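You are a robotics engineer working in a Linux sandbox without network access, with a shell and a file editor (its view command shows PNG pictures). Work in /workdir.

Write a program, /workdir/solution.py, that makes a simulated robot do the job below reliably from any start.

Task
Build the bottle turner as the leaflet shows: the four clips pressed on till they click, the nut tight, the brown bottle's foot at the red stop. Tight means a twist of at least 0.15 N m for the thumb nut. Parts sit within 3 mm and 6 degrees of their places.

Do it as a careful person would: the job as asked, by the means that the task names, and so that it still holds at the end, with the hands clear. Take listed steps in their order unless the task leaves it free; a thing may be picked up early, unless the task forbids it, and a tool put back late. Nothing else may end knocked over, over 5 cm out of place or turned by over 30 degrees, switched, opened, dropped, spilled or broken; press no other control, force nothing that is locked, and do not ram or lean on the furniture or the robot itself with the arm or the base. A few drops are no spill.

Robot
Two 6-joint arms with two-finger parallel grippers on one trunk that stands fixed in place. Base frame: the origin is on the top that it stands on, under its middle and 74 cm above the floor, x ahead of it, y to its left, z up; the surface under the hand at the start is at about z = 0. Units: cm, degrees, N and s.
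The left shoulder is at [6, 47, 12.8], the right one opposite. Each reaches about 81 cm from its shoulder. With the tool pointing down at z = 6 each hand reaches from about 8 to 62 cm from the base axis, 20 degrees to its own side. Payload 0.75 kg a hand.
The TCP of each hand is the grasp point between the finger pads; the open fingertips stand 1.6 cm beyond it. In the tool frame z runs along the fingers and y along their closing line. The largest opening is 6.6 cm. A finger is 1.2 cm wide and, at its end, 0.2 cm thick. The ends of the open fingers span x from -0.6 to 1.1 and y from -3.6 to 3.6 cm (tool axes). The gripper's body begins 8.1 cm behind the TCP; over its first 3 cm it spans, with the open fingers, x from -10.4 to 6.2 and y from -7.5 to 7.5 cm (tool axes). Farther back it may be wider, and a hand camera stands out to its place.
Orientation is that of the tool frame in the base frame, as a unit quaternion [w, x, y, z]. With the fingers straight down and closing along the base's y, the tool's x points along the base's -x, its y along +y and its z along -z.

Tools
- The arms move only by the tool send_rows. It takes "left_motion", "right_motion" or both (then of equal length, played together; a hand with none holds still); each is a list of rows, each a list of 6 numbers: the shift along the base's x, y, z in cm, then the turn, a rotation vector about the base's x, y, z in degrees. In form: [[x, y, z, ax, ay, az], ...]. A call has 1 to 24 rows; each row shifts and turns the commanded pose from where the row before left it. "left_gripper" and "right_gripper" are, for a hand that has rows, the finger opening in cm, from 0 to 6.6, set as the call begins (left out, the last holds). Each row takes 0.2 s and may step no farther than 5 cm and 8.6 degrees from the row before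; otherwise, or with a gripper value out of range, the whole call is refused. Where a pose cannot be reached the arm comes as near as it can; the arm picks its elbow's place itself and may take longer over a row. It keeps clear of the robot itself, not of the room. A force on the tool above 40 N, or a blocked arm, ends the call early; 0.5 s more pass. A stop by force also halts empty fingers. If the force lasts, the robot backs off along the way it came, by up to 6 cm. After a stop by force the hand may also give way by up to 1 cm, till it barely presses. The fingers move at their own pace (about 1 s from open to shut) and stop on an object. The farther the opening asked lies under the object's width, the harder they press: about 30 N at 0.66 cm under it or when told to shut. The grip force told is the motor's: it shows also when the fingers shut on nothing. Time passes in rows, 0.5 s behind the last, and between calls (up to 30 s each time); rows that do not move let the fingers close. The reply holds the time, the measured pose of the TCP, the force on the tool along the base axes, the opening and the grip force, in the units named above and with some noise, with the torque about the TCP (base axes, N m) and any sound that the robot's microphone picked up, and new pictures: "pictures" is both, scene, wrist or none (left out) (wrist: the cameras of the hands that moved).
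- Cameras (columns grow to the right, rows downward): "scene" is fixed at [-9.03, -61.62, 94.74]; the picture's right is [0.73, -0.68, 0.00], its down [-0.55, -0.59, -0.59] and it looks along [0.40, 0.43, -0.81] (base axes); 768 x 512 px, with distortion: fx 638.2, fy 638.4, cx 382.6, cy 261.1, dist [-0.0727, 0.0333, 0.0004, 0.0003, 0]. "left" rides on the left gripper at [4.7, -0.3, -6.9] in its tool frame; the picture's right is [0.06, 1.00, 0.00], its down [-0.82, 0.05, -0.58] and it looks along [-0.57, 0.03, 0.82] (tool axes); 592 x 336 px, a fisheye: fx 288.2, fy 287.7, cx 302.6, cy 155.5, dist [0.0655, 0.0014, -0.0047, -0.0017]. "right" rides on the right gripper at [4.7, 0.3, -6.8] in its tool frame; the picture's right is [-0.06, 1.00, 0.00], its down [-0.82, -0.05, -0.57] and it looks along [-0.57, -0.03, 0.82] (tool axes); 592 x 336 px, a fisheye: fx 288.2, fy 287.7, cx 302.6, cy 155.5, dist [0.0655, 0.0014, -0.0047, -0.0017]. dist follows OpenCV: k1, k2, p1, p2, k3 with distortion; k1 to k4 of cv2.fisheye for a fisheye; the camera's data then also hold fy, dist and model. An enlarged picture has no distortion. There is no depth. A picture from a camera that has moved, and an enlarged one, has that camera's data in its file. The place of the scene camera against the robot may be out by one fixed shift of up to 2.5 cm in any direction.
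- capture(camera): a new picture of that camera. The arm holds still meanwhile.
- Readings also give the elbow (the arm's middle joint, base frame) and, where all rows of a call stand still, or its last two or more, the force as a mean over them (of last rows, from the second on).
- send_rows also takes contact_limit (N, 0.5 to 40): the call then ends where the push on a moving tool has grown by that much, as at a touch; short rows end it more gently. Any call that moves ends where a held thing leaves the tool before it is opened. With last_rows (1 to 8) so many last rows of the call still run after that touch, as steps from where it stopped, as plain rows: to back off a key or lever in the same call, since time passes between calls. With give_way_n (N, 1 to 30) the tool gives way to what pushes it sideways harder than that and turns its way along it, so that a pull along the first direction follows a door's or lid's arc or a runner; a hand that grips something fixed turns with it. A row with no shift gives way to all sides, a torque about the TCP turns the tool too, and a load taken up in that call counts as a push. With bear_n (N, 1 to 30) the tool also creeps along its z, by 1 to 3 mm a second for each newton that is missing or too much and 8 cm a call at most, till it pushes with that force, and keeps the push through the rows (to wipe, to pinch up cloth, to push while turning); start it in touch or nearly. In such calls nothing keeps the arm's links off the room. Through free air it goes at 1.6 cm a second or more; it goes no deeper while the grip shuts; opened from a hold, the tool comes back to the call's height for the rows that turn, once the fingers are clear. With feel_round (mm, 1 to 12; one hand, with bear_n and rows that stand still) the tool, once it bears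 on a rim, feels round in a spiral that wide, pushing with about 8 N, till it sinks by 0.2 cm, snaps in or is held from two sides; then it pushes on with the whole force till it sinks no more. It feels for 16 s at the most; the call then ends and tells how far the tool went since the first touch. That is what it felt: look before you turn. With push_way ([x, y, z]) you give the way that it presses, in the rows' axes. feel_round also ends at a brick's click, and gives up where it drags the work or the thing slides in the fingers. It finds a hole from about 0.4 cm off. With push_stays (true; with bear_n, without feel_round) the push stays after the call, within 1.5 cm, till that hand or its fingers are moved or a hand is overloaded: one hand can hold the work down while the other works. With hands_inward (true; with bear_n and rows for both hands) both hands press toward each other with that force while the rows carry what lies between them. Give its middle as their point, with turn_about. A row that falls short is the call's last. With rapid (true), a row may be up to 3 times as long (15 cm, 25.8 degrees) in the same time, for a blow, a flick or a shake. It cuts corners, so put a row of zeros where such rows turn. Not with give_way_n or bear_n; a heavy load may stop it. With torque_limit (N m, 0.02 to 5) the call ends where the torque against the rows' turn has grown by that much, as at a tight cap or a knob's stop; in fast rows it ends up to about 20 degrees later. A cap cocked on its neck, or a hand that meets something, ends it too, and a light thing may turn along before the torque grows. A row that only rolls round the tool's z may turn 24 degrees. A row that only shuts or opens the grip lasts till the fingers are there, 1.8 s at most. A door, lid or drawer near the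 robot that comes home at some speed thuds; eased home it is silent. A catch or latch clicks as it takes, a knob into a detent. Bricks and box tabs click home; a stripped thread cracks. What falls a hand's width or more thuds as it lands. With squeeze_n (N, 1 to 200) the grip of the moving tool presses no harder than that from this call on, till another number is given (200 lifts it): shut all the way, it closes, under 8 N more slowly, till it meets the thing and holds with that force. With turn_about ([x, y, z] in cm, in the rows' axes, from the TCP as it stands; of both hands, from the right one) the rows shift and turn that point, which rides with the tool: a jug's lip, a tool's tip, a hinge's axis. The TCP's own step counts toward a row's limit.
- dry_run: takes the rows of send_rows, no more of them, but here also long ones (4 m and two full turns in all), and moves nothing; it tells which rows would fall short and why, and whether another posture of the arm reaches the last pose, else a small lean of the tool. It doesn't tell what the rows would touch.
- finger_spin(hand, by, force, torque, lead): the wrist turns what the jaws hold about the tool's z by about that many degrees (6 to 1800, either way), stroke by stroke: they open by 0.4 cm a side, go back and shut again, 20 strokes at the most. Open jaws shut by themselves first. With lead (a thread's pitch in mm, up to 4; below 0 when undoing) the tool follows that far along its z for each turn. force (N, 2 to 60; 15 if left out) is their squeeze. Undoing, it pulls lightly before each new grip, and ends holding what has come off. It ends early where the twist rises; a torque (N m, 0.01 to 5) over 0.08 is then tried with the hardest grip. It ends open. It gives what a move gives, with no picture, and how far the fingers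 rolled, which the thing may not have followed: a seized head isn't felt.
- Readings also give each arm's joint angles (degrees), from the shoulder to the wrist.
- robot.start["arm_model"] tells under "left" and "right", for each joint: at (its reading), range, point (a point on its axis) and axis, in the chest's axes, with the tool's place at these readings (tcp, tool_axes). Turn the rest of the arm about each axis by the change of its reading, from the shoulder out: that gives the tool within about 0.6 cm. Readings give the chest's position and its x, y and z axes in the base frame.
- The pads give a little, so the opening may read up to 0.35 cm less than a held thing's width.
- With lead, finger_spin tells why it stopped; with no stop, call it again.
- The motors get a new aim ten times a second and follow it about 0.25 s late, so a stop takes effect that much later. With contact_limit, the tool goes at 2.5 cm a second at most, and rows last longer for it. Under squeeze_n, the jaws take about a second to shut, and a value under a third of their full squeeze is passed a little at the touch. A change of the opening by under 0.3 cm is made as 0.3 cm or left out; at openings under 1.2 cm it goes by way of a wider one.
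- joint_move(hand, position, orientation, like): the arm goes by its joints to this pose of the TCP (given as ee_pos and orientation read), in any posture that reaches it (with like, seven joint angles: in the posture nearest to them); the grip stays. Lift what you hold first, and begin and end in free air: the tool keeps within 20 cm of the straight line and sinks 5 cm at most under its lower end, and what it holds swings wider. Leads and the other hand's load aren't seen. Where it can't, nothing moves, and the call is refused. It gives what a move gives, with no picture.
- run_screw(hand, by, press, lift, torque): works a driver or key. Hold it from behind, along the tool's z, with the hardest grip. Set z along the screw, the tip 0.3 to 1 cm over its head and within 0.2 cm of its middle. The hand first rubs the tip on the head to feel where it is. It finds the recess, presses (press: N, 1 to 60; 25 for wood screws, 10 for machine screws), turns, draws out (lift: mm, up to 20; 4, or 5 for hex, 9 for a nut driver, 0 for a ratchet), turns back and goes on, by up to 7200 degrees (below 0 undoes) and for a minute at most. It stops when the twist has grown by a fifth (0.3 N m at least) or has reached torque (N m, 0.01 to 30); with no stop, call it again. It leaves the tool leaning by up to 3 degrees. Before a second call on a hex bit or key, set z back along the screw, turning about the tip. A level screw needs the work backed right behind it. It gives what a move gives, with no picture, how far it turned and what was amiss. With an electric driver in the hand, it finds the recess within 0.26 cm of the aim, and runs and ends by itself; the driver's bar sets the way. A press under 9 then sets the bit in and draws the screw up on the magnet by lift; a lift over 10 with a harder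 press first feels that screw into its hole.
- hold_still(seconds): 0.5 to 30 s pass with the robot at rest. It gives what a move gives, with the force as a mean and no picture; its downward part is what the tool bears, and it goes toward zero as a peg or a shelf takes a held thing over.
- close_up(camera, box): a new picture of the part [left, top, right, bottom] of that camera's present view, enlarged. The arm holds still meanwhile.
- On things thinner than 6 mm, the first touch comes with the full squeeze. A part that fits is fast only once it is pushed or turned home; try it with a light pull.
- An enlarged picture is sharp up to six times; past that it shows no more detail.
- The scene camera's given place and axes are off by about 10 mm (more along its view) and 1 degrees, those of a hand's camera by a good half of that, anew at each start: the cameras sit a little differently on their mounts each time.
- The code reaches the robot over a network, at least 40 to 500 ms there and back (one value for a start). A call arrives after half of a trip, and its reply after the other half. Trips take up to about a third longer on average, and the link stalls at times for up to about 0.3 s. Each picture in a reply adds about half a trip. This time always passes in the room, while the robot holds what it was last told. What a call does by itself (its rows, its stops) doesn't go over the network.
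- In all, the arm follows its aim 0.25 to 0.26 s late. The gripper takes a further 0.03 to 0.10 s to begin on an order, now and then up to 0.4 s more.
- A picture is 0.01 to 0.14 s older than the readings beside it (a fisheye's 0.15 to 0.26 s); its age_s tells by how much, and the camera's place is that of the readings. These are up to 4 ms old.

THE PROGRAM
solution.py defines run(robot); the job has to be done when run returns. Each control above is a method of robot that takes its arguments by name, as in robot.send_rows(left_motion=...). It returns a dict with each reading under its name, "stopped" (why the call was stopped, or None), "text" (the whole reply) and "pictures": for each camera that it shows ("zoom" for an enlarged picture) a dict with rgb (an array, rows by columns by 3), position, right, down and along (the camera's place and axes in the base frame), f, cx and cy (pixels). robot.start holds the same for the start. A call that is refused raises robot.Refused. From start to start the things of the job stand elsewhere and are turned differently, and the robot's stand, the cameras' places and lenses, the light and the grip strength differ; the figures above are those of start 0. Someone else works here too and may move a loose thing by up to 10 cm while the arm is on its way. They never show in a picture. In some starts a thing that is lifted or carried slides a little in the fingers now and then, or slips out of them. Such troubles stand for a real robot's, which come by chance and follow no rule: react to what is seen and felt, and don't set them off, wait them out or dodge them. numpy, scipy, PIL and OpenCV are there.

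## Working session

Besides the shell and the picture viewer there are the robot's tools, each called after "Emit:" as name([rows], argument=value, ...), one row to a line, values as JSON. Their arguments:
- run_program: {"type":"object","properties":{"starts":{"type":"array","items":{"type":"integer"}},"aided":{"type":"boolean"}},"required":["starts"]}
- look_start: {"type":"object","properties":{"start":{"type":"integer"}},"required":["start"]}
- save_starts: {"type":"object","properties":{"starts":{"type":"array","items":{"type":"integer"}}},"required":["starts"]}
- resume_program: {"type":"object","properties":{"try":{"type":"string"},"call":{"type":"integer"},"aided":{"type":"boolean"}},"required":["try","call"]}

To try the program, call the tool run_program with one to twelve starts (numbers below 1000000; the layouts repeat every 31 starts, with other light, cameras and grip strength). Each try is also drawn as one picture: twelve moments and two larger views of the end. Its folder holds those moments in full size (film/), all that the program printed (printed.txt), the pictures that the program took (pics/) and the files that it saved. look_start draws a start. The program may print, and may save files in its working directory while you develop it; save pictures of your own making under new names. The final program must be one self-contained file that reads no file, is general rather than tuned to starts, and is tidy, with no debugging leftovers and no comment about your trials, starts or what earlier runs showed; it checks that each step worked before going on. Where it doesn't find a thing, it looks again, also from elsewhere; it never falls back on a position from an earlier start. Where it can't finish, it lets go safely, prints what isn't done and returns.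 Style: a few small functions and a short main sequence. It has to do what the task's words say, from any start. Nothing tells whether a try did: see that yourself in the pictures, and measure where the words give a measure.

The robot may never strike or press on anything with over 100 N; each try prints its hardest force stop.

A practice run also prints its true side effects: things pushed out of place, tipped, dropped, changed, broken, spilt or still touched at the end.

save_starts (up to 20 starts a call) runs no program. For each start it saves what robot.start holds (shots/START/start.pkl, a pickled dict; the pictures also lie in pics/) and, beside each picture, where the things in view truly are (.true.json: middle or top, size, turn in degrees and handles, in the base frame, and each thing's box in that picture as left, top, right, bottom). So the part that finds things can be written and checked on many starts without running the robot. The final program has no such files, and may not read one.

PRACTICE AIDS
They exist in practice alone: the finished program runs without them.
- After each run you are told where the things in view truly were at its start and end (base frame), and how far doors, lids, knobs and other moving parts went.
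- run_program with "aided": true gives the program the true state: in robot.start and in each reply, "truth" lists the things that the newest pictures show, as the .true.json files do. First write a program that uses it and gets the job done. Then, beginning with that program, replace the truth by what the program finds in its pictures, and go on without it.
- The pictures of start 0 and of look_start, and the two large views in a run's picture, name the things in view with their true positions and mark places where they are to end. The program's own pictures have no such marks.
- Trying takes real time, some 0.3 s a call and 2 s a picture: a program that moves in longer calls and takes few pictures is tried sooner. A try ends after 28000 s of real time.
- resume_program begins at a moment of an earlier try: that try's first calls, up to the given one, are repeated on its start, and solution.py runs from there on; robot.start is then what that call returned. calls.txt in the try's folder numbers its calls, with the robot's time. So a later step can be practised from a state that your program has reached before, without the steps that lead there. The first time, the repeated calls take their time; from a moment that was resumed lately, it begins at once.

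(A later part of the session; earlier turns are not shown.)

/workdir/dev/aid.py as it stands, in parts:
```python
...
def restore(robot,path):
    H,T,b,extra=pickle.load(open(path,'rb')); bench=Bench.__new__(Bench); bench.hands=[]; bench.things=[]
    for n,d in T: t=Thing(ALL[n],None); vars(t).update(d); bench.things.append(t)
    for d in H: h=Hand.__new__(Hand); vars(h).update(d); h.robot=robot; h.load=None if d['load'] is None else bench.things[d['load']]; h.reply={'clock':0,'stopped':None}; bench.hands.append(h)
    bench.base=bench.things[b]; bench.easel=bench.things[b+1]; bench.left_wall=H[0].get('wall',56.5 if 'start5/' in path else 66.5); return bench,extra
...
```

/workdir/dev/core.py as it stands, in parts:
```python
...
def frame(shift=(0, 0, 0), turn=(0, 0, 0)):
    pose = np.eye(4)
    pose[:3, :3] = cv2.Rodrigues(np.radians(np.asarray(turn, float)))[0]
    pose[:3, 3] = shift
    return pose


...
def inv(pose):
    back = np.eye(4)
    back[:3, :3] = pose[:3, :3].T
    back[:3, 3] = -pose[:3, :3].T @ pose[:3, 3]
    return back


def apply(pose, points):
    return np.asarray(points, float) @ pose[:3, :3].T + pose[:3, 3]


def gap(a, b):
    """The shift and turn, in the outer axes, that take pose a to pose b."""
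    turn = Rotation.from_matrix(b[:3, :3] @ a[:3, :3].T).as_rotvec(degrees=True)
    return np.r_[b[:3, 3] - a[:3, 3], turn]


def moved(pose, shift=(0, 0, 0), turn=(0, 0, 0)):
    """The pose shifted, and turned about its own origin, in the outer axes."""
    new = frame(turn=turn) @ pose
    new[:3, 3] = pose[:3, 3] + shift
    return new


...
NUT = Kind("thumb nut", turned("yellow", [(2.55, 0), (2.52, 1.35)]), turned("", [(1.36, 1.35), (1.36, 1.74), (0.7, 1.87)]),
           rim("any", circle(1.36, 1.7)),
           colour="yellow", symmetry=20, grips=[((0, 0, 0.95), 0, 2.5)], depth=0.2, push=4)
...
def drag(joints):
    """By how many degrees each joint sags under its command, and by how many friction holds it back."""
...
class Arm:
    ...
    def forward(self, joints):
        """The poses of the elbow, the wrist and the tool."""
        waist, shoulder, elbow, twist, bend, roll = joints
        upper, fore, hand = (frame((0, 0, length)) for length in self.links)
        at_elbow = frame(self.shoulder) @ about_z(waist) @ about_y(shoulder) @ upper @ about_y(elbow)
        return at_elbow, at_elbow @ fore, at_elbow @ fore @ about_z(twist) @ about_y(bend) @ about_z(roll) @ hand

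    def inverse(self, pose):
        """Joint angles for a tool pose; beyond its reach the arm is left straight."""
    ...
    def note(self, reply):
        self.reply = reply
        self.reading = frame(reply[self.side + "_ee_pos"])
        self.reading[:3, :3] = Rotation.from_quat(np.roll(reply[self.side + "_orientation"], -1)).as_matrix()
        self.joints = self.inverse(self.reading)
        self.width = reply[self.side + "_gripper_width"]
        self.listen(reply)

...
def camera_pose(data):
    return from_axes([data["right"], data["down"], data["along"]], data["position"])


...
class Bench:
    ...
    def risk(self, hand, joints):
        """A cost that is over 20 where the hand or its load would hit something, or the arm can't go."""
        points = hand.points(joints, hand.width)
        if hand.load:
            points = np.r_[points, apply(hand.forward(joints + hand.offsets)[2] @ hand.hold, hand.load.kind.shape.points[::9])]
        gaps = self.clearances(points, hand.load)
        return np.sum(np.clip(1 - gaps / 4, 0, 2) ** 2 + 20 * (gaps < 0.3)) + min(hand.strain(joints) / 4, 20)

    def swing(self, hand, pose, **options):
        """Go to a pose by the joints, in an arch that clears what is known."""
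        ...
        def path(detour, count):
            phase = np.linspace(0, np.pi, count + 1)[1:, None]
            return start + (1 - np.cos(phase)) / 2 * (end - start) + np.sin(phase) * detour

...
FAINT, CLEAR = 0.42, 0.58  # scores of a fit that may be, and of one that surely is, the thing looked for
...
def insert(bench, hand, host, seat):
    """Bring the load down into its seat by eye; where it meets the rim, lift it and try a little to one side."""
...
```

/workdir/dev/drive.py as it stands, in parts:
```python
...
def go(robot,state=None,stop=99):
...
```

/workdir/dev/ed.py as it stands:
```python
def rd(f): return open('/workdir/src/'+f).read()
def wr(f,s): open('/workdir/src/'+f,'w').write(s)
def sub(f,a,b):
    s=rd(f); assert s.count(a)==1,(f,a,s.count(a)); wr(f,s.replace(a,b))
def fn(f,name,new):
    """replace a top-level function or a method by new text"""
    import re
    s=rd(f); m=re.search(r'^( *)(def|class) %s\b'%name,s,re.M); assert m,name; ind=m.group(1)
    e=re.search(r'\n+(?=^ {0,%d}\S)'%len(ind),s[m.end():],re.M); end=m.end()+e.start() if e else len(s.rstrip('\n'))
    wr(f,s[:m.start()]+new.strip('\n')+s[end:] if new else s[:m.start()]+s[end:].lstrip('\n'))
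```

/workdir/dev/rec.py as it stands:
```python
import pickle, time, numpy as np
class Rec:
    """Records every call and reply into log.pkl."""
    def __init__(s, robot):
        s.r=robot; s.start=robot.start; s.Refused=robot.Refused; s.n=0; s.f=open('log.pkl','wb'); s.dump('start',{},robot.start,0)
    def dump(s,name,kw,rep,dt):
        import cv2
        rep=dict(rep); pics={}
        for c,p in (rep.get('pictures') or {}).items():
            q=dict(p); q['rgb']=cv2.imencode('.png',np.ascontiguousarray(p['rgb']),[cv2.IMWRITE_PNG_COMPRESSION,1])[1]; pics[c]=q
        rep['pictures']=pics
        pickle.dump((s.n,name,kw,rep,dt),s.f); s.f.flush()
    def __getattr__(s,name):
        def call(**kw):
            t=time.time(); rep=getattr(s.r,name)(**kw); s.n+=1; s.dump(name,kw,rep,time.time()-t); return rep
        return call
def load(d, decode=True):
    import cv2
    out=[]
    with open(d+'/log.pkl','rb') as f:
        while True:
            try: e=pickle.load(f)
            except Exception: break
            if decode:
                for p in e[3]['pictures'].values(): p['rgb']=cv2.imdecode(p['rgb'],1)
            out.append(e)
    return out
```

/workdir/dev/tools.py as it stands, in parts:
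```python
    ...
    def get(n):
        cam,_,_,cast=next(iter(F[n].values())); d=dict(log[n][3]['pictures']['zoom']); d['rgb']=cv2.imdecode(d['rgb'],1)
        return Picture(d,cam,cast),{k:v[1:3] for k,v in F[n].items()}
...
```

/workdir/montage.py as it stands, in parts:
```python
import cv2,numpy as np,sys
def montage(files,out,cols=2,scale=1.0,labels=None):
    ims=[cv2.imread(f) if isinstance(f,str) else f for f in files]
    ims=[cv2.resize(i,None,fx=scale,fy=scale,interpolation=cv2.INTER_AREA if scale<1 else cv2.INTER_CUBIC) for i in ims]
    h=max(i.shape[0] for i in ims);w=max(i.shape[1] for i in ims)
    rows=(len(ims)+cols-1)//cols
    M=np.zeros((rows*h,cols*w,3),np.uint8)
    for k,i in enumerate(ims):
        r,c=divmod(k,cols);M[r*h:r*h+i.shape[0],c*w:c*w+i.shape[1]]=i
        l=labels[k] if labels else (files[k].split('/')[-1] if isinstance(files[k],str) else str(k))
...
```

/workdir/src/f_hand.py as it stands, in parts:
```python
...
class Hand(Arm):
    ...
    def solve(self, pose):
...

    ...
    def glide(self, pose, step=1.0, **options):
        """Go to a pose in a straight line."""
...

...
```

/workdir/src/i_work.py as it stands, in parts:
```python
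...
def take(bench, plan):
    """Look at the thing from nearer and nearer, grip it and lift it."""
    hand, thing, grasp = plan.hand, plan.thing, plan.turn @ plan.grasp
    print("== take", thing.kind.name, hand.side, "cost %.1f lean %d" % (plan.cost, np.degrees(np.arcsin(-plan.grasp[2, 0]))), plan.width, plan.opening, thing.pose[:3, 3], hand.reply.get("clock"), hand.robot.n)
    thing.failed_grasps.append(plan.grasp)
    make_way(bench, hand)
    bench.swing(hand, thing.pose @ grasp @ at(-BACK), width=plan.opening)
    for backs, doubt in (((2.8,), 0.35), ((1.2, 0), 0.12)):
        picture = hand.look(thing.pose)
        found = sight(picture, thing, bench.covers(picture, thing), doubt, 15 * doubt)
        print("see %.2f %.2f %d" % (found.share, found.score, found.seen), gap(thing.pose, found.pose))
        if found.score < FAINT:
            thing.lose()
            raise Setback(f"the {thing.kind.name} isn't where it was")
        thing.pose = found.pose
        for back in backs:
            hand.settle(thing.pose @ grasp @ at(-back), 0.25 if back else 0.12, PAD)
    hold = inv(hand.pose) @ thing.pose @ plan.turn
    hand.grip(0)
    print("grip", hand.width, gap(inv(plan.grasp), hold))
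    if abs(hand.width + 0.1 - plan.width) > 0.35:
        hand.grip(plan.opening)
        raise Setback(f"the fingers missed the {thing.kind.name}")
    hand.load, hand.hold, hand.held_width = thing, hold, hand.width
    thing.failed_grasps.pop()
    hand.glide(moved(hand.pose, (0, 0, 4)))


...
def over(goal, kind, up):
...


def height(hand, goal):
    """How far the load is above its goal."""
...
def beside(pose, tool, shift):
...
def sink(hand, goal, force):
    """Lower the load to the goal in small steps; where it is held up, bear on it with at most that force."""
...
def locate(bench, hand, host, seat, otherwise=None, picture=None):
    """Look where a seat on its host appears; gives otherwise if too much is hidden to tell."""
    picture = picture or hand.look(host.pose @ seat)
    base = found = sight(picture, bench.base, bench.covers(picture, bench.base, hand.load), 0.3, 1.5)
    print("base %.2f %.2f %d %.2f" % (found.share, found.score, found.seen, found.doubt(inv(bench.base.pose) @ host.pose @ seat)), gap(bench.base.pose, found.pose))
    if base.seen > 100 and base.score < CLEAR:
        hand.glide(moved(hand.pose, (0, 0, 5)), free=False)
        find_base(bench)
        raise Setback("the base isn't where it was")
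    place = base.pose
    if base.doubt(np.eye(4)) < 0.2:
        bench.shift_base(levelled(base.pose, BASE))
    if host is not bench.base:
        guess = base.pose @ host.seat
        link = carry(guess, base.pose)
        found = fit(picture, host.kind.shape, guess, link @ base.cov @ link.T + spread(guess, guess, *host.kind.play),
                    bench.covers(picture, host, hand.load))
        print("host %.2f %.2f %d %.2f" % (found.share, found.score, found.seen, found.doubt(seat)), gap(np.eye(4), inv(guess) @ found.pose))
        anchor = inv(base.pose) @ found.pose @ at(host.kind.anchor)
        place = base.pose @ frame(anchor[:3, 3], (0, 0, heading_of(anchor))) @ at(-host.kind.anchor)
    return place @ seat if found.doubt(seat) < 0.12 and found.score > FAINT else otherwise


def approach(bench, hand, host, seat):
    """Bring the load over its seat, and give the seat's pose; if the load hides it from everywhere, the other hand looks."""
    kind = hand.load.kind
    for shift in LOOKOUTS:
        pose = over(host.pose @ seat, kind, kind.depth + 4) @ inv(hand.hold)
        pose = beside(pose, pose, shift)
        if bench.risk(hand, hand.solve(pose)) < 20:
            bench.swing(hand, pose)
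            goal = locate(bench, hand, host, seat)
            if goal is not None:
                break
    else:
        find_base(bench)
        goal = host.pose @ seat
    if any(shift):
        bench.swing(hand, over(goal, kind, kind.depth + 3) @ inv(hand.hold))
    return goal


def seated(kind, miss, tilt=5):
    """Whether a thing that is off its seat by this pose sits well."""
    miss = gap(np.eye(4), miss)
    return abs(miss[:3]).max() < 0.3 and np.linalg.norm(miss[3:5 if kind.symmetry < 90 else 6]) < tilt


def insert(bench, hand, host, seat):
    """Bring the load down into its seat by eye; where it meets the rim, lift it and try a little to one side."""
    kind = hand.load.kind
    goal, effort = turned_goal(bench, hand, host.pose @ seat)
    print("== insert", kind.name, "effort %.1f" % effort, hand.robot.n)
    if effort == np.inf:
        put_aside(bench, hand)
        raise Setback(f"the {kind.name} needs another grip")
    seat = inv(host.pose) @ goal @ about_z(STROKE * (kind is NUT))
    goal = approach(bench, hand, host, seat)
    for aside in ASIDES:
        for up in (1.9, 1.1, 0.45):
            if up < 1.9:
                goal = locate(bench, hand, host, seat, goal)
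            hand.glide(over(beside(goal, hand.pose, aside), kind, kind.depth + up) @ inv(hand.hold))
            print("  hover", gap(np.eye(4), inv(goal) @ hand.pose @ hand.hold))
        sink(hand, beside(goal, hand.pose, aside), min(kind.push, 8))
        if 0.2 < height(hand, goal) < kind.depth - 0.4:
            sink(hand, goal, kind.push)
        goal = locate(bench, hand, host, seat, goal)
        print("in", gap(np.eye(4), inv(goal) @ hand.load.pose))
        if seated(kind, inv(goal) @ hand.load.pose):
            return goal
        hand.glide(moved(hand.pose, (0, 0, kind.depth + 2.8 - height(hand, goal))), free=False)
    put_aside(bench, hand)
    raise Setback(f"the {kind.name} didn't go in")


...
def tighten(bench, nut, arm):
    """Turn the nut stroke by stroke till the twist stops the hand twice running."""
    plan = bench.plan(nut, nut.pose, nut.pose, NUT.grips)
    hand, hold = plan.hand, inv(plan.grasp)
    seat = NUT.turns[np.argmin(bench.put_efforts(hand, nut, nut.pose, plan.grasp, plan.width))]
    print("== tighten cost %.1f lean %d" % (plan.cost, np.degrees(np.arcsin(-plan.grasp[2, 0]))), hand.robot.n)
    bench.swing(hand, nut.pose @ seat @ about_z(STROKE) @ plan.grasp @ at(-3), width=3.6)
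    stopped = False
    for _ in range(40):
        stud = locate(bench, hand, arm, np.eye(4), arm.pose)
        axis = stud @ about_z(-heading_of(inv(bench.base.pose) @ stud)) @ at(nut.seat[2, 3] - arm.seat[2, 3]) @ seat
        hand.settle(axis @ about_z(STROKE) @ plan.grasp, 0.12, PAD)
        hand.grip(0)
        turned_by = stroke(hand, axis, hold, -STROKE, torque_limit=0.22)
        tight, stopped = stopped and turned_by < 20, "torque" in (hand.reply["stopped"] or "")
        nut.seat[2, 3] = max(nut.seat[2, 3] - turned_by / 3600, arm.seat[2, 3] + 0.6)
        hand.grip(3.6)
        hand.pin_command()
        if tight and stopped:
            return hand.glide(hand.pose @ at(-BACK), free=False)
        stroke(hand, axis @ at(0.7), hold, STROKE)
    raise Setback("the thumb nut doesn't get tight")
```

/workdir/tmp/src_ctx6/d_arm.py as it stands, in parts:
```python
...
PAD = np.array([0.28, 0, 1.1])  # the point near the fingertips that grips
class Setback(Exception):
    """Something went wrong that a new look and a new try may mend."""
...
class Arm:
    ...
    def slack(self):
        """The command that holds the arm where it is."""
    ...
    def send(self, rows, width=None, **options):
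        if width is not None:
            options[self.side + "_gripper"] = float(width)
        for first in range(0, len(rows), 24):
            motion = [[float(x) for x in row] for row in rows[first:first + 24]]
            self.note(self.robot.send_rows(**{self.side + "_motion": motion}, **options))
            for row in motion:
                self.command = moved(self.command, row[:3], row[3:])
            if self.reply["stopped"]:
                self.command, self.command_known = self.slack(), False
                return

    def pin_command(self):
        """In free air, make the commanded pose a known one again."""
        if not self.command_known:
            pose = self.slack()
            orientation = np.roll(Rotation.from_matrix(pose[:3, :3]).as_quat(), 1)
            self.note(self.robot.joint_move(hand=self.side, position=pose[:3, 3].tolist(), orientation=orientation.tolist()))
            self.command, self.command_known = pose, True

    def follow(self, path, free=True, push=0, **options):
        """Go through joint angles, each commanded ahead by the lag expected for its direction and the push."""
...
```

View /workdir/runs/034_start22/film.png

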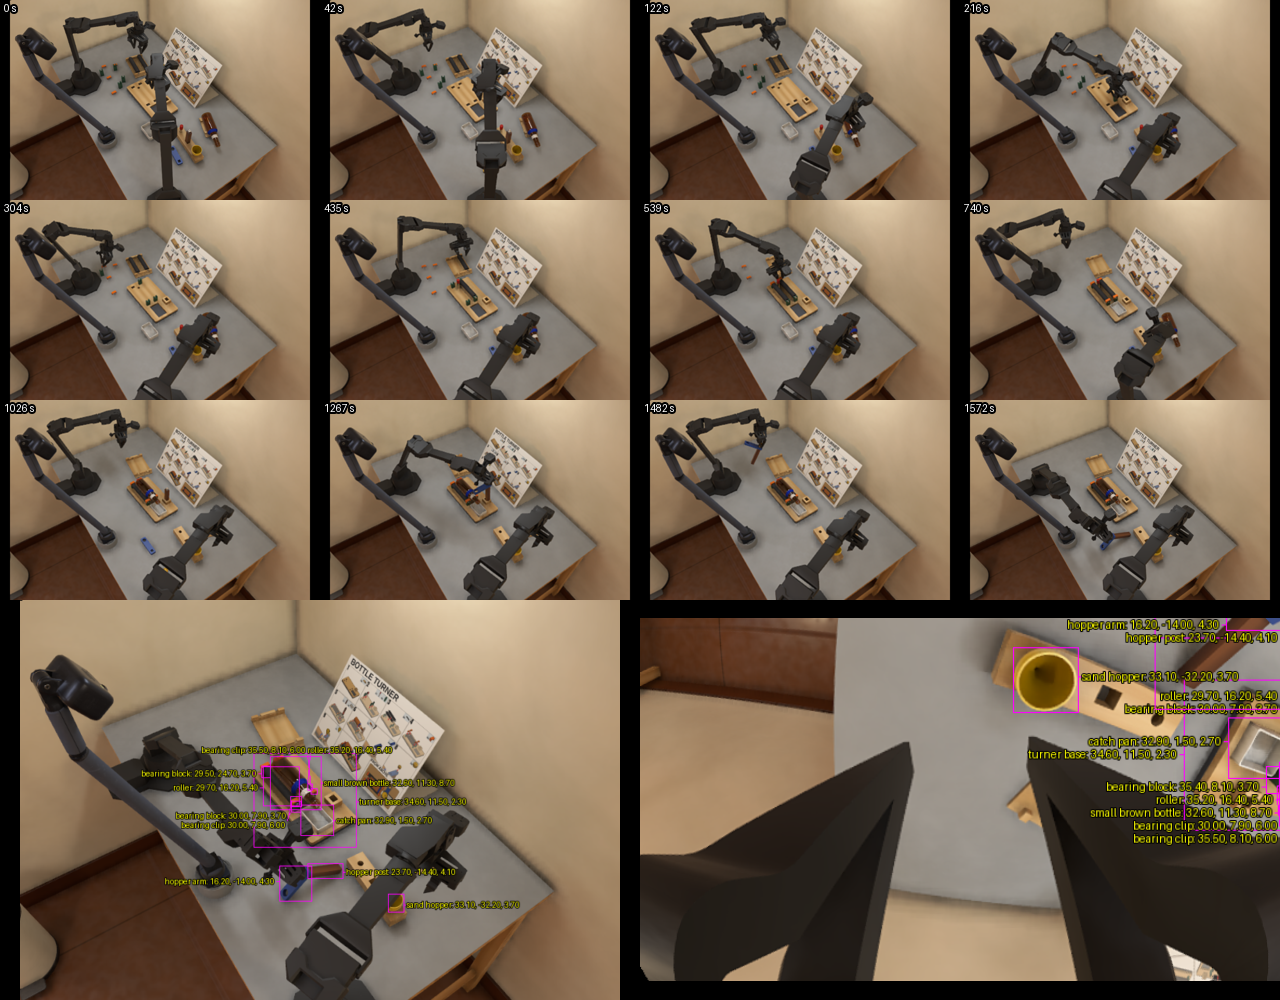

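```bash
cd /workdir && sed -n '/== insert bottle/,/== take hopper arm/p' runs/034_start22/out.txt | grep -vE "^held|settle|sink" | sed -E 's/ +/ /g; s/\[ /[/g; s/\b0\././g' | cut -c1-130 | head -50; cd dev; python3 - <<'E'
from aid import *
from rec import load
log=load('../runs/034_start22',decode=False)
print(log[1][0],log[-1][0])
for n,name,kw,rep,dt in log:
    if rep.get('stopped') or 'leant' in rep.get('text','') or 'fell short' in rep.get('text',''):
        side='left' if 'left_motion' in kw else 'right'
        print(n,name,side,rep.get(side+'_ee_pos'),rep.get(side+'_joint angles'),rep.get('stopped'),[l for l in rep['text'].split('\n') if 'leant' in l or 'short' in l])
E
```

```text
== insert bottle effort .3 470
base .00 .00 0 .35 [. . . . . .]
base .81 .81 219 .35 [-.06 . -.01 .02 .04 -.42]
base .82 .84 137 .18 [-. -.03 -.01 .04 . -.35]
base 1.00 1.00 99 .36 [.05 . -.01 .01 -.03 .29]
base .92 .92 274 .18 [-.01 -.02 -.05 -.02 -.09 .43]
base .99 .99 183 .36 [.08 -.01 -.03 -.04 -.05 -.2 ]
base? left (np.float64(.98), 764, array([34.6 , 11.39, . , .26, -.15, -88.81]))
 hover [1.17 -.14 5.55 -.27 -.07 . ]
base .00 .00 0 .35 [. . . . . .]
 hover [.99 -.04 4.79 .1 -.31 .13]
base .00 .00 0 .35 [. . . . . .]
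 hover [.82 .02 4.04 .19 .23 .17]
base .04 .31 192 .34 [.1 -.01 .01 -.09 -.05 1.6 ]
base? left (np.float64(.98), 756, array([34.59, 11.37, .01, .26, -.15, -88.81]))
Setback: the base isn't where it was.
== insert bottle effort .5 502
base .00 .00 0 .35 [. . . . . .]
base .91 .91 217 .35 [-.07 . -.02 .01 .04 -.32]
base .00 .00 0 .36 [. . . . . .]
Setback: the hand was held up on its way.
== insert bottle effort .3 512
base .00 .00 0 .35 [. . . . . .]
base .75 .74 121 .35 [.01 .01 .01 .05 . -.74]
base .00 .00 0 .36 [. . . . . .]
base .00 .00 0 .37 [. . . . . .]
base .81 .81 94 .36 [-.04 . .01 .02 .01 .36]
base .95 .94 285 .19 [-.05 -.01 -.03 -.01 -.01 . ]
base 1.00 1.00 190 .36 [.09 -.01 -.05 -.05 -.07 -.2 ]
base 1.00 1.00 148 .23 [.01 .14 .03 .12 -.04 -.09]
base? left (np.float64(.97), 736, array([34.63, 11.35, -.01, .27, -.15, -88.82]))
 hover [1.2 -.15 5.17 -.26 -.5 -.17]
base .00 .00 0 .35 [. . . . . .]
 hover [1.02 -.06 4.5 -.17 -.77 -.08]
base .00 .00 0 .35 [. . . . . .]
 hover [.86 -.1 4.18 .04 .25 .22]
base 1.00 1.00 188 .34 [-.26 -.01 -.07 -.05 .12 .11]
in [.16 .01 .08 -.47 .08 -.25]
base 1.00 1.00 466 .11 [-.07 . -.08 -.11 .1 -.07]
final .64 .61 821 [.08 .02 -.09 -1.42 -.44 .38]
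== SAVED 555 20 mount 965.3 984.9
== take hopper arm right cost 1.0 lean 0 3 4.6 [24.3 -30.79 .6 ] 984.9 555
462 856
511 send_rows right [36.47, 11.4, 15.22] [56.6, 48.8, 0.0, 34.5, 21.1, 68.7, -34.3] stopped in row 4 (right hand): the force on the tool passed its limit at 40 N (the readings are from after the stop); the commanded pose is now the measured one []
854 send_rows left [17.81, -13.8, 9.31] [88.6, 63.8, 0.0, 15.5, -31.1, 93.3, 80.9] stopped in row 14 (left hand): the force on the tool passed its limit at 45 N (the readings are from after the stop); the commanded pose is now the measured one []
```

```bash
cd /workdir/dev; python3 - <<'E'
from aid import *
from rec import load
log=load('../runs/034_start22',decode=False)
for n,name,kw,rep,dt in log:
    if 484<=n<=513:
        side='left' if 'left_motion' in kw else 'right'
        print(n,name,side,len(kw.get(side+'_motion',[])),rep.get(side+'_ee_pos'),rep.get(side+'_joint angles'),rep.get(side+'_ft_force'),(rep.get('stopped') or '')[:30])
    if n==511: print(np.array(kw['right_motion']))
E
python3 - <<'E'
import sys; sys.path.insert(0,'/workdir/dev')
from tools import *
log={e[0]:e for e in load('../runs/034_start22')}
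ims=[];lab=[]
for n in sorted(log):
    if log[n][1]=='close_up' and (490<=n<=497 or 504<=n<=510 or 540<n<555): ims.append(np.ascontiguousarray(log[n][3]['pictures']['zoom']['rgb'][:,:,::-1])); lab.append(str(n))
montage(ims,'../tmp/m.png',4,.62,lab)
E
```

```text
484 send_rows right 6 [32.28, -39.03, 25.09] [17.5, -16.2, 0.0, 102.7, -0.8, 93.0, 5.0] [-0.6, 0.9, 0.1] 
485 send_rows left 16 [27.81, 19.65, 26.14] [53.8, -3.9, 0.0, 88.4, -4.2, 92.1, 38.8] [-5.1, 6.6, -5.0] 
486 close_up right 0 None None None 
487 send_rows left 18 [31.84, 39.2, 25.01] [17.4, -16.2, 0.0, 103.0, -0.9, 94.2, -1.9] [7.9, -3.6, 4.2] 
488 send_rows right 24 [35.09, 7.17, 20.79] [56.9, 33.7, 0.0, 50.6, 16.6, 66.0, -28.2] [-9.0, -13.2, -6.0] 
489 send_rows right 7 [32.33, 12.34, 15.88] [61.2, 42.9, 0.0, 44.1, 18.1, 63.0, -31.4] [-4.1, -8.7, -1.1] 
490 send_rows right 2 [32.33, 12.29, 14.97] [61.1, 43.1, 0.0, 45.3, 18.6, 62.2, -32.0] [-0.6, -1.5, 0.9] 
491 close_up right 0 None None None 
492 send_rows right 2 [32.41, 12.48, 14.21] [61.1, 43.6, 0.0, 46.0, 18.6, 60.9, -32.8] [1.3, -0.8, 1.8] 
493 close_up right 0 None None None 
494 send_rows right 2 [32.46, 12.65, 13.48] [61.1, 43.6, 0.0, 47.6, 19.2, 58.8, -33.6] [11.2, 19.7, -0.9] 
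495 send_rows right 1 [32.55, 12.75, 13.34] [61.2, 43.8, 0.0, 47.6, 19.1, 58.4, -33.4] [-6.0, -11.0, -2.8] 
496 close_up right 0 None None None 
497 send_rows right 7 [32.64, 12.76, 18.08] [61.1, 45.7, 0.0, 34.9, 17.2, 69.1, -29.4] [-10.1, -18.4, -7.1] 
498 send_rows right 24 [34.49, -34.53, 26.26] [22.8, -12.1, 0.0, 96.8, 1.4, 90.4, 0.8] [7.5, 3.0, 0.5] 
499 send_rows right 8 [32.29, -39.08, 25.11] [17.2, -16.2, 0.0, 102.8, -0.7, 93.0, 5.0] [-6.9, -0.9, -6.7] 
500 send_rows left 18 [27.99, 19.64, 26.26] [53.7, -3.7, 0.0, 87.9, -4.4, 92.3, 38.8] [-3.8, 6.4, -4.2] 
501 close_up right 0 None None None 
502 send_rows left 18 [31.85, 39.2, 25.03] [17.4, -16.2, 0.0, 102.9, -0.9, 94.2, -2.1] [7.9, -2.9, 3.3] 
503 send_rows right 24 [34.45, 8.24, 20.93] [57.9, 34.9, 0.0, 48.6, 16.6, 65.9, -28.9] [-7.8, -14.2, -5.7] 
504 send_rows right 6 [32.34, 11.8, 16.92] [60.9, 41.4, 0.0, 45.0, 18.2, 63.6, -31.7] [-7.4, -13.5, -3.1] 
505 close_up right 0 None None None 
506 send_rows right 7 [28.01, 12.01, 16.81] [65.0, 35.8, 0.0, 55.2, 17.2, 57.7, -28.9] [8.6, 17.8, -0.4] 
507 close_up right 0 None None None 
508 send_rows right 24 [35.23, 10.24, 21.64] [57.0, 40.5, 0.0, 38.9, 21.1, 68.4, -33.8] [-10.8, -15.6, -7.5] 
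509 send_rows right 4 [36.84, 12.08, 16.86] [56.6, 50.2, 0.0, 29.4, 21.1, 69.8, -33.9] [-13.0, -17.9, -7.3] 
510 close_up right 0 None None None 
511 send_rows right 24 [36.47, 11.4, 15.22] [56.6, 48.8, 0.0, 34.5, 21.1, 68.7, -34.3] [-7.7, -13.0, -6.5] stopped in row 4 (right hand):
[[-0.57 -0.7   3.96  2.27 -1.57 -0.  ]
 [-0.38 -0.52  1.22  0.33 -0.21  0.  ]
 [-0.52 -0.52  1.18  0.33 -0.2   0.09]
 [-0.48 -0.61  1.13  0.32 -0.26  0.09]
 [-0.53 -0.65  1.07  0.31 -0.17  0.  ]
 [-0.57 -0.69  0.99  0.3  -0.15  0.  ]
 [-0.64 -0.7   0.92  0.36 -0.01  0.04]
 [-0.63 -0.75  0.81  0.26 -0.12  0.  ]
 [-0.65 -0.76  0.7   0.24 -0.1  -0.  ]
 [-0.66 -0.77  0.59  0.22 -0.08 -0.  ]
 [-0.67 -0.78  0.47  0.2  -0.06 -0.  ]
 [-0.67 -0.77  0.35  0.17 -0.04 -0.01]
 [-0.65 -0.75  0.24  0.14 -0.03 -0.01]
 [-0.64 -0.73  0.13  0.11 -0.01 -0.01]
 [-0.61 -0.7   0.02  0.08  0.01 -0.02]
 [-0.58 -0.65 -0.08  0.05  0.02 -0.02]
 [-0.54 -0.6  -0.17  0.01  0.04 -0.02]
 [-0.5  -0.55 -0.25 -0.02  0.05 -0.02]
 [-0.45 -0.48 -0.33 -0.05  0.06 -0.03]
 [-0.4  -0.41 -0.39 -0.09  0.07 -0.03]
 [-0.35 -0.34 -0.44 -0.12  0.09 -0.03]
 [-0.29 -0.26 -0.49 -0.15  0.1  -0.03]
 [-0.23 -0.18 -0.52 -0.18  0.11 -0.03]
 [-0.18 -0.09 -0.55 -0.2   0.11 -0.03]]
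512 send_rows right 7 [36.08, 10.84, 20.27] [56.6, 51.8, 0.0, 18.8, 20.1, 80.4, -29.7] [9.3, 14.7, -0.5] 
513 joint_move right 0 [36.07, 10.86, 20.02] [56.6, 51.8, 0.0, 19.4, 20.1, 80.2, -29.8] [-3.9, -4.6, -4.8] 
```

View /workdir/tmp/m.png

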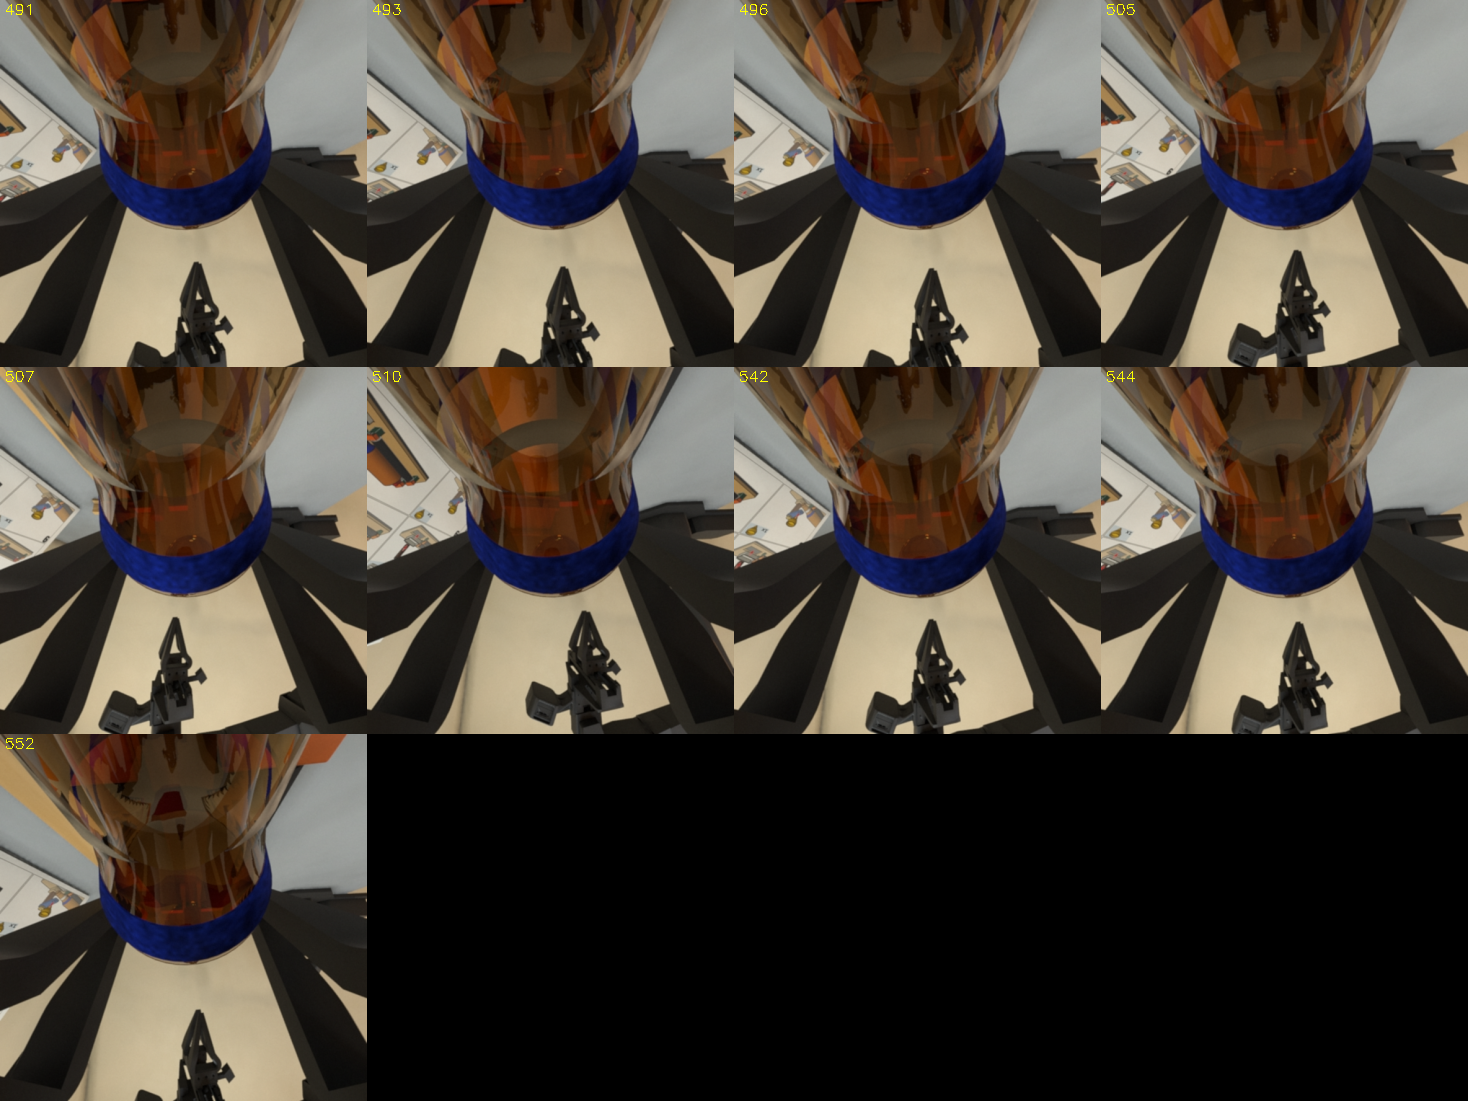

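```bash
cd /workdir/dev; cat tr.py; cat > j1.py <<'E'
"""j1.py RUN STATE a b side : command-minus-reading per joint"""
from aid import *
from rec import load
run,st,a,b,side=sys.argv[1],sys.argv[2],int(sys.argv[3]),int(sys.argv[4]),sys.argv[5]
bench,_=restore(None,'../runs/%s/state_%s.pkl'%(run,st)); h=bench.hands[side=='right']; C=h.command; print('lag',h.lag.T)
for n,name,kw,rep,dt in load('../runs/'+run,decode=False):
    if n<=int(st) or n>b: continue
    if name=='send_rows' and side+'_motion' in kw:
        for r in kw[side+'_motion']: C=moved(C,r[:3],r[3:])
        q0=h.joints; h.note(rep); q=h.joints
        if n>=a: print(n,len(kw[side+'_motion']),'q',q.round(0),'dq',(q-q0).round(2),'cmd-q+sag',(h.inverse(C)-q+drag(q)[0]).round(2),'fr',drag(q)[1][1].round(2))
    elif name=='close_up' and kw['camera']==side:
        q0=h.joints; h.joints=h.inverse(camera_pose(rep['pictures']['zoom'])@inv(h.told_mount))
        if n>=a: print(n,'   look, creep',(h.joints-q0).round(2))
E
grep SAVED ../runs/034_start22/out.txt; python3 j1.py 034_start22 661 692 722 left
```

```text
"""tr.py RUN a b name : true pose of a thing in the base's frame, at each picture"""
from aid import *
from rec import load
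log=load('../runs/'+sys.argv[1],False); a,b=int(sys.argv[2]),int(sys.argv[3]); B=None
for n,name,kw,rep,dt in log:
    T=rep.get('truth') or []
    for t in T:
        if t['name']=='turner base': B=frame([*t['centre'][:2],0],[0,0,t['yaw']])
    if a<=n<=b and (name=='close_up' or len(sys.argv)>5):
        for t in T:
            if sys.argv[4] in t['name']: print(n,name,apply(inv(B),t['centre']),t['yaw'],t['tilt'],t['foot_top_z'],tw(B)[[0,1,5]])
== SAVED 461 19 mount 772.0 772.0
== SAVED 555 20 mount 965.3 984.9
== SAVED 661 21 mount 1112.2 1027.1
lag [[-0.31 -0.69  0.69  0.53 -0.29 -0.06]
 [-0.06 -0.04 -0.06 -0.06  0.13  0.02]]
692 21 q [-57.  53.  21.  17. 100. -60.] dq [ 22.52   5.38 -38.86  17.47  44.73 -65.91] cmd-q+sag [-0.26 -0.59  3.1   0.48 -1.54 -0.83] fr 1.22
693    look, creep [ 0.01  0.07 -0.14  0.04  0.04  0.07]
694 3 q [-60.  47.  35.  22.  89. -65.] dq [ -2.78  -5.97  15.     5.28 -10.96  -5.24] cmd-q+sag [-0.37 -2.3   2.19  0.74 -1.15 -0.61] fr 1.2
695    look, creep [-0.03  0.02 -0.04  0.06  0.02 -0.04]
696 3 q [-60.  46.  39.  23.  86. -66.] dq [ 0.24 -1.08  4.    0.41 -3.17 -0.83] cmd-q+sag [-0.27 -2.09  1.67  0.89 -0.78 -0.57] fr 1.19
697    look, creep [ 0.01  0.02 -0.08 -0.11  0.04  0.1 ]
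698 2 q [-60.  46.  40.  23.  86. -66.] dq [-0.15  0.02  0.67  0.69 -0.26 -0.76] cmd-q+sag [-0.36 -2.06  2.17  0.63 -1.46 -0.57] fr 1.19
699 1 q [-60.  46.  40.  23.  85. -66.] dq [-0.01 -0.2   0.43 -0.16 -0.81  0.01] cmd-q+sag [-0.1  -1.86  1.55  0.18 -0.73  0.19] fr 1.19
700 1 q [-60.  46.  41.  23.  86. -66.] dq [ 0.03  0.29  0.25 -0.22  0.56  0.28] cmd-q+sag [-0.13  0.78  1.69  0.21 -0.41 -0.12] fr 1.19
701 1 q [-60.  46.  41.  23.  85. -66.] dq [ 0.1  -0.11  0.31  0.11 -0.7  -0.44] cmd-q+sag [-0.23 -2.1   2.1   0.83 -1.55 -0.73] fr 1.19
702 1 q [-60.  46.  41.  23.  85. -67.] dq [-0.01  0.01  0.51  0.07 -0.37 -0.19] cmd-q+sag [-0.31 -1.59  1.94  0.32 -1.06 -0.56] fr 1.19
703 1 q [-60.  46.  42.  23.  84. -67.] dq [ 0.03 -0.1   0.15  0.27 -0.31 -0.06] cmd-q+sag [-0.34 -2.04  2.05  0.51 -1.4  -0.7 ] fr 1.19
704 1 q [-60.  46.  42.  23.  84. -67.] dq [-0.12 -0.01 -0.02 -0.42  0.01  0.03] cmd-q+sag [-0.32 -0.3   2.25 -0.03 -1.14 -0.68] fr 1.19
705    look, creep [-0.04  0.01 -0.03 -0.07  0.05 -0.03]
706 4 q [-60.  47.  34.  23.  90. -64.] dq [-0.03  1.08 -7.12 -0.25  5.15  2.23] cmd-q+sag [-0.26  0.05  1.22  0.31 -0.47 -0.07] fr 1.19
707 3 q [-60.  45.  40.  25.  85. -67.] dq [-0.53 -2.11  6.02  2.46 -4.49 -2.95] cmd-q+sag [-0.36 -2.24  2.07  0.69 -1.16 -0.44] fr 1.18
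708    look, creep [ 0.01  0.07 -0.07 -0.03  0.    0.01]
709 3 q [-60.  44.  42.  25.  83. -68.] dq [-0.06 -0.39  2.11 -0.31 -1.65 -0.56] cmd-q+sag [-0.27 -2.29  2.09  0.28 -1.06 -0.41] fr 1.18
710    look, creep [-0.01 -0.09  0.2   0.02 -0.14  0.  ]
711 2 q [-60.  44.  44.  25.  82. -68.] dq [ 0.14  0.04  1.15  0.06 -1.05 -0.19] cmd-q+sag [-0.14 -2.22  2.06  0.98 -1.16 -0.51] fr 1.18
712 1 q [-60.  44.  45.  26.  81. -69.] dq [-0.01 -0.18  0.89  0.83 -0.87 -0.42] cmd-q+sag [-0.21 -2.05  1.53  0.33 -0.63 -0.27] fr 1.18
713 1 q [-60.  44.  45.  25.  82. -68.] dq [-0.   -0.01  0.   -0.45  0.43  0.25] cmd-q+sag [-0.1  -2.05  1.86  0.27 -0.56  0.02] fr 1.18
714 1 q [-60.  44.  45.  25.  81. -69.] dq [ 0.05 -0.14  0.75 -0.4  -0.63 -0.19] cmd-q+sag [-0.15 -1.39  1.58  0.19 -0.7  -0.53] fr 1.18
715 1 q [-60.  44.  45.  25.  81. -69.] dq [ 0.05  0.36 -0.14  0.63 -0.34 -0.26] cmd-q+sag [-0.3   0.12  2.05  0.62 -1.11 -0.54] fr 1.18
716 1 q [-60.  44.  45.  25.  81. -69.] dq [-0.01  0.04  0.19 -0.2  -0.33 -0.23] cmd-q+sag [-0.39 -2.31  2.14  0.31 -1.05 -0.43] fr 1.18
717 1 q [-60.  44.  45.  25.  80. -69.] dq [-0.02  0.01 -0.    0.06 -0.14 -0.06] cmd-q+sag [-0.36 -2.31  2.44  0.54 -1.17 -0.49] fr 1.18
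718 1 q [-60.  44.  46.  25.  80. -69.] dq [ 0.02 -0.1   0.16 -0.21  0.03  0.03] cmd-q+sag [-0.29 -1.69  2.56 -0.01 -0.61 -0.18] fr 1.18
719    look, creep [ 0.01 -0.09  0.15 -0.04 -0.11  0.01]
720 5 q [-60.  45.  38.  25.  87. -66.] dq [ 0.03  0.85 -7.97 -0.4   6.3   2.97] cmd-q+sag [-0.27  0.01  1.54  0.42 -0.92 -0.18] fr 1.19
721 3 q [-60.  44.  42.  25.  84. -68.] dq [-0.03 -0.9   3.87  0.41 -2.61 -1.63] cmd-q+sag [-0.25 -2.25  1.77  0.87 -0.92 -0.33] fr 1.18
722    look, creep [ 0.02  0.01 -0.07 -0.05  0.04  0.11]
```

```bash
cd /workdir/dev; cat > j2.py <<'E'
"""j2.py RUN STATE side : Cartesian residual of the command after long moves"""
from aid import *
from rec import load
run,st,side=sys.argv[1],sys.argv[2],sys.argv[3]
src=sys.argv[4] if len(sys.argv)>4 else run
bench,_=restore(None,'../runs/%s/state_%s.pkl'%(src,st)); h=bench.hands[side=='right']; C=h.command; acc=[]; nrows=0
for n,name,kw,rep,dt in load('../runs/'+run,decode=False):
    if n<=int(st): continue
    if name=='joint_move' and kw['hand']==side:
        C=frame(kw['position']); C[:3,:3]=Rotation.from_quat(np.roll(kw['orientation'],-1)).as_matrix(); print(n,'pin'); h.note(rep)
    if name=='send_rows' and side+'_motion' in kw:
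        mine=99
        for r in kw[side+'_motion']: C=moved(C,r[:3],r[3:]); nrows+=1; mine=min(mine,h.inverse(C)[2])
        q0=h.joints; h.note(rep); q=h.joints; dq=q-q0
        extra=[l for l in rep['text'].split('\n') if ':' not in l or 'short' in l]
        if extra or mine<12: print(n,'min elbow %.0f'%mine,extra)
        if abs(dq[1:3]).min()>.5 and len(kw[side+'_motion'])<8:
            sag,fr=drag(q); d=gap(h.forward(q-sag+np.sign(dq)*fr)[2],C); acc.append(d)
            if len(acc)==5: print(n,nrows,np.mean(acc,0)); acc=[]
E
python3 j2.py 032_start22 0 left; python3 j2.py 034_start22 461 left
```

```text
1 pin
50 176 [ 0.05  0.03  0.    0.1  -0.14  0.11]
77 265 [ 0.06 -0.05 -0.14  0.02  0.06  0.13]
93 327 [ 0.02 -0.01 -0.22  0.22  0.15 -0.06]
109 386 [ 0.07 -0.01 -0.09  0.1  -0.13 -0.02]
131 452 [ 0.03 -0.02 -0.11  0.11 -0.01  0.2 ]
142 516 [-0.04 -0.12 -0.1   0.19 -0.11 -0.05]
164 573 [-0.11 -0.06 -0.3   0.41 -0.05 -0.09]
193 698 [ 0.04 -0.09 -0.05 -0.04  0.15  0.13]
224 812 [ 0.01 -0.14 -0.03 -0.05  0.12 -0.12]
258 924 [ 0.04 -0.14  0.    0.01 -0.21  0.24]
284 1022 [-0.1  -0.1  -0.07  0.06 -0.05  0.24]
305 1094 [ 0.03 -0.11 -0.09  0.04  0.03  0.18]
325 1182 [ 0.03 -0.03  0.    0.16  0.01  0.25]
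361 1295 [-0.06 -0.06 -0.09  0.16 -0.09  0.18]
375 1411 [ 0.02 -0.   -0.1  -0.24  0.02  0.2 ]
601 1509 [ 0.19 -0.29  0.31 -0.31 -0.13  0.25]
592 169 [-0.19  0.18  0.13 -0.24  0.25 -0.11]
642 269 [-0.18  0.06  0.16  0.03 -0.43 -0.27]
694 390 [-0.15  0.12  0.01 -0.3  -0.1  -0.21]
721 428 [-0.17  0.17  0.24 -0.01 -0.68 -0.25]
760 481 [-0.41  0.11  0.19  0.14 -0.58 -0.37]
774 505 [-0.54 -0.24 -3.04  2.34  2.24 -0.05]
805 672 [-0.41  0.09 -0.23  0.6  -0.04 -0.3 ]
852 min elbow 0 ['left hand out of reach, approached as far as the arm can: row 8 (row 8: joint 2 at its end (1 is at the shoulder); short by 0.8 cm and 1.0 degrees)']
854 min elbow 0 []
```

```bash
cd /workdir; grep -B1 joint_move runs/032_start2/calls.txt | head -20; head -c 600 runs/032_start2/calls.txt; ls -la runs/032_start2 | head -12; python3 - <<'E'
import sys; sys.path.insert(0,'/workdir/dev')
from rec import load
log=load('runs/032_start2',decode=False)
for n,name,kw,rep,dt in log:
    if name=='joint_move' and n>590: print(n,log[n-1][3].get('clock'),rep['clock'],round(dt,2),[round(a-b,2) for a,b in zip(rep['right_ee_pos'],log[n-1][3]['right_ee_pos'])]); 
E
```

```text
1 0.9 s joint_move
2 3.6 s send_rows
3 4.5 s joint_move
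--
713 1241.9 s send_rows
714 1242.8 s joint_move
--
723 1255.3 s send_rows
724 1256.3 s joint_move
1 0.9 s joint_move
2 3.6 s send_rows
3 4.5 s joint_move
4 7.7 s send_rows
5 7.9 s close_up
6 12.6 s send_rows
7 12.8 s close_up
8 18.5 s send_rows
9 18.7 s close_up
10 26.5 s send_rows
11 28.4 s send_rows
12 28.6 s close_up
13 34.6 s send_rows
14 34.7 s close_up
15 39.8 s send_rows
16 40.0 s close_up
17 48.2 s send_rows
18 49.7 s send_rows
19 50.0 s close_up
20 57.9 s send_rows
21 59.2 s send_rows
22 59.4 s close_up
23 66.8 s send_rows
24 70.7 s send_rows
25 70.9 s close_up
26 84.9 s send_rows
27 85.1 s close_up
28 101.3 s send_rows
29 101.5 s close_up
30 114.2 s send_rows
31 114.4 s close_up
total 79440
drwxr-xr-x  4 agent agent     4096 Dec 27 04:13 .
drwxr-xr-x 57 agent agent     4096 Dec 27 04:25 ..
-rw-r--r--  1 agent agent    16702 Jan  1  1970 calls.txt
drwxr-xr-x  2 agent agent     4096 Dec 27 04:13 film
-rw-r--r--  1 agent agent  1465314 Jan  1  1970 film.png
-rw-r--r--  1 agent agent   418849 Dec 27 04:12 fits.pkl
-rw-r--r--  1 agent agent 79068310 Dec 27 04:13 log.pkl
-rw-r--r--  1 agent agent    42692 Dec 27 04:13 out.txt
drwxr-xr-x  2 agent agent    12288 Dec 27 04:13 pics
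-rw-r--r--  1 agent agent        0 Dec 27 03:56 printed.txt
-rw-r--r--  1 agent agent       93 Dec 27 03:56 solution.py
714 1241.9 1242.8 0.23 [0.0, -0.01, 0.01]
724 1255.3 1256.3 0.21 [0.0, 0.0, 0.02]
```

```bash
cd /workdir/dev && df -h /workdir | tail -1 && python3 - <<'E'
from ed import *
sub('d_arm.py','motion = [[float(x) for x in row] for row in rows[first:first + 24]]','motion = np.round(rows[first:first + 24], 3).tolist()')
fn('d_arm.py','pin_command','''
    def pin_command(self):
        """In free air, make the commanded pose a known one again."""
        pose = self.slack()
        orientation = np.roll(Rotation.from_matrix(pose[:3, :3]).as_quat(), 1)
        self.note(self.robot.joint_move(hand=self.side, position=pose[:3, 3].tolist(), orientation=orientation.tolist(),
                                        like=self.reply[self.side + "_joint angles"]))
        self.command, self.command_known = pose, True
''')
sub('i_work.py','''        hand.pin_command()
        if tight''','''        if stopped:
            hand.pin_command()
        if tight''')
sub('i_work.py','if base.seen > 100 and base.score < CLEAR:','if base.whole > 0.06 and base.score < CLEAR:')
sub('i_work.py','print("base %.2f %.2f %d %.2f" % (found.share, found.score, found.seen,','print("base %.2f %.2f %.2f %.2f" % (found.share, found.score, found.whole,')
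sub('i_work.py','''        if bench.risk(hand, hand.solve(pose)) < 20:
            bench.swing(hand, pose)''','''        if bench.risk(hand, hand.solve(pose)) < 20 and (hand.solve(pose)[2] > 33 or not any(shift)):
            bench.swing(hand, pose)''')
fn('i_work.py','seated','''
def seated(kind, miss, tilt=5):
    """Whether a thing that is off its seat by this pose sits well."""
    miss = gap(np.eye(4), miss)
    return abs(miss[:2]).max() < 0.3 and -0.6 < miss[2] < 0.3 and np.linalg.norm(miss[3:5 if kind.symmetry < 90 else 6]) < tilt
''')
sub('i_work.py','''            hand.glide(over(beside(goal, hand.pose, aside), kind, kind.depth + up) @ inv(hand.hold))
''','''            hover = over(beside(goal, hand.pose, aside), kind, kind.depth + up) @ inv(hand.hold)
            hand.glide(hover)
''')
sub('i_work.py','''        sink(hand, beside(goal, hand.pose, aside), min(kind.push, 8))
''','''        hand.settle(hover, 0.13, hand.hold[:3, 3], 0.3)
        sink(hand, beside(goal, hand.pose, aside), min(kind.push, 8))
''')
sub('i_work.py','''        if seated(kind, inv(goal) @ hand.load.pose):
            return goal''','''        if seated(kind, inv(goal) @ hand.load.pose) or "snap" in hand.heard or kind is NUT:
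            return goal''')
fn('f_hand.py','settle','''
    def settle(self, pose, within, point=PAD, upright=0.6):
        """Go to a pose, and correct it till this point of the tool stands at its place; upright weighs the height."""
        for k in range(4):
            miss = apply(pose, point) - apply(self.pose, point)
            if np.linalg.norm(miss * [1, 1, upright]) < within and abs(gap(self.pose, pose)[3:]).max() < 1:
                break
            self.glide(pose)
            if self.reply["stopped"] or k > 0 and np.linalg.norm(gap(self.pose, pose)[:3]) > 0.8:
                raise Setback("the hand was held up on its way")
        print("  settle", k, apply(pose, point) - apply(self.pose, point))
''')
s=rd('i_work.py').replace(', PAD)\n    sink',')\n    sink').replace('0.12, PAD)','0.12)'); wr('i_work.py',s)
E
grep -n "settle(" ../src/*.py; cd .. && python3 build.py && sed -i "s/h.reply={'clock':0,'stopped':None}/h.reply={'clock':0,'stopped':None}/" dev/aid.py && cat > solution.py <<'E'
import sys; sys.path.insert(0,'/workdir/dev')
from drive import go
def run(robot): go(robot,'034_start22/state_555.pkl')
E
```

```text
/dev/vda        252G  3.6G   78G   5% /
../src/f_hand.py:112:    def settle(self, pose, within, point=PAD, upright=0.6):
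../src/i_work.py:22:            hand.settle(thing.pose @ grasp @ at(-back), 0.25 if back else 0.12)
../src/i_work.py:53:    hand.settle(moved(goal, (0, 0, 0.8)) @ inv(hand.hold), 0.3)
../src/i_work.py:193:        hand.settle(hover, 0.13, hand.hold[:3, 3], 0.3)
../src/i_work.py:304:        hand.settle(axis @ about_z(STROKE) @ plan.grasp, 0.12)
```

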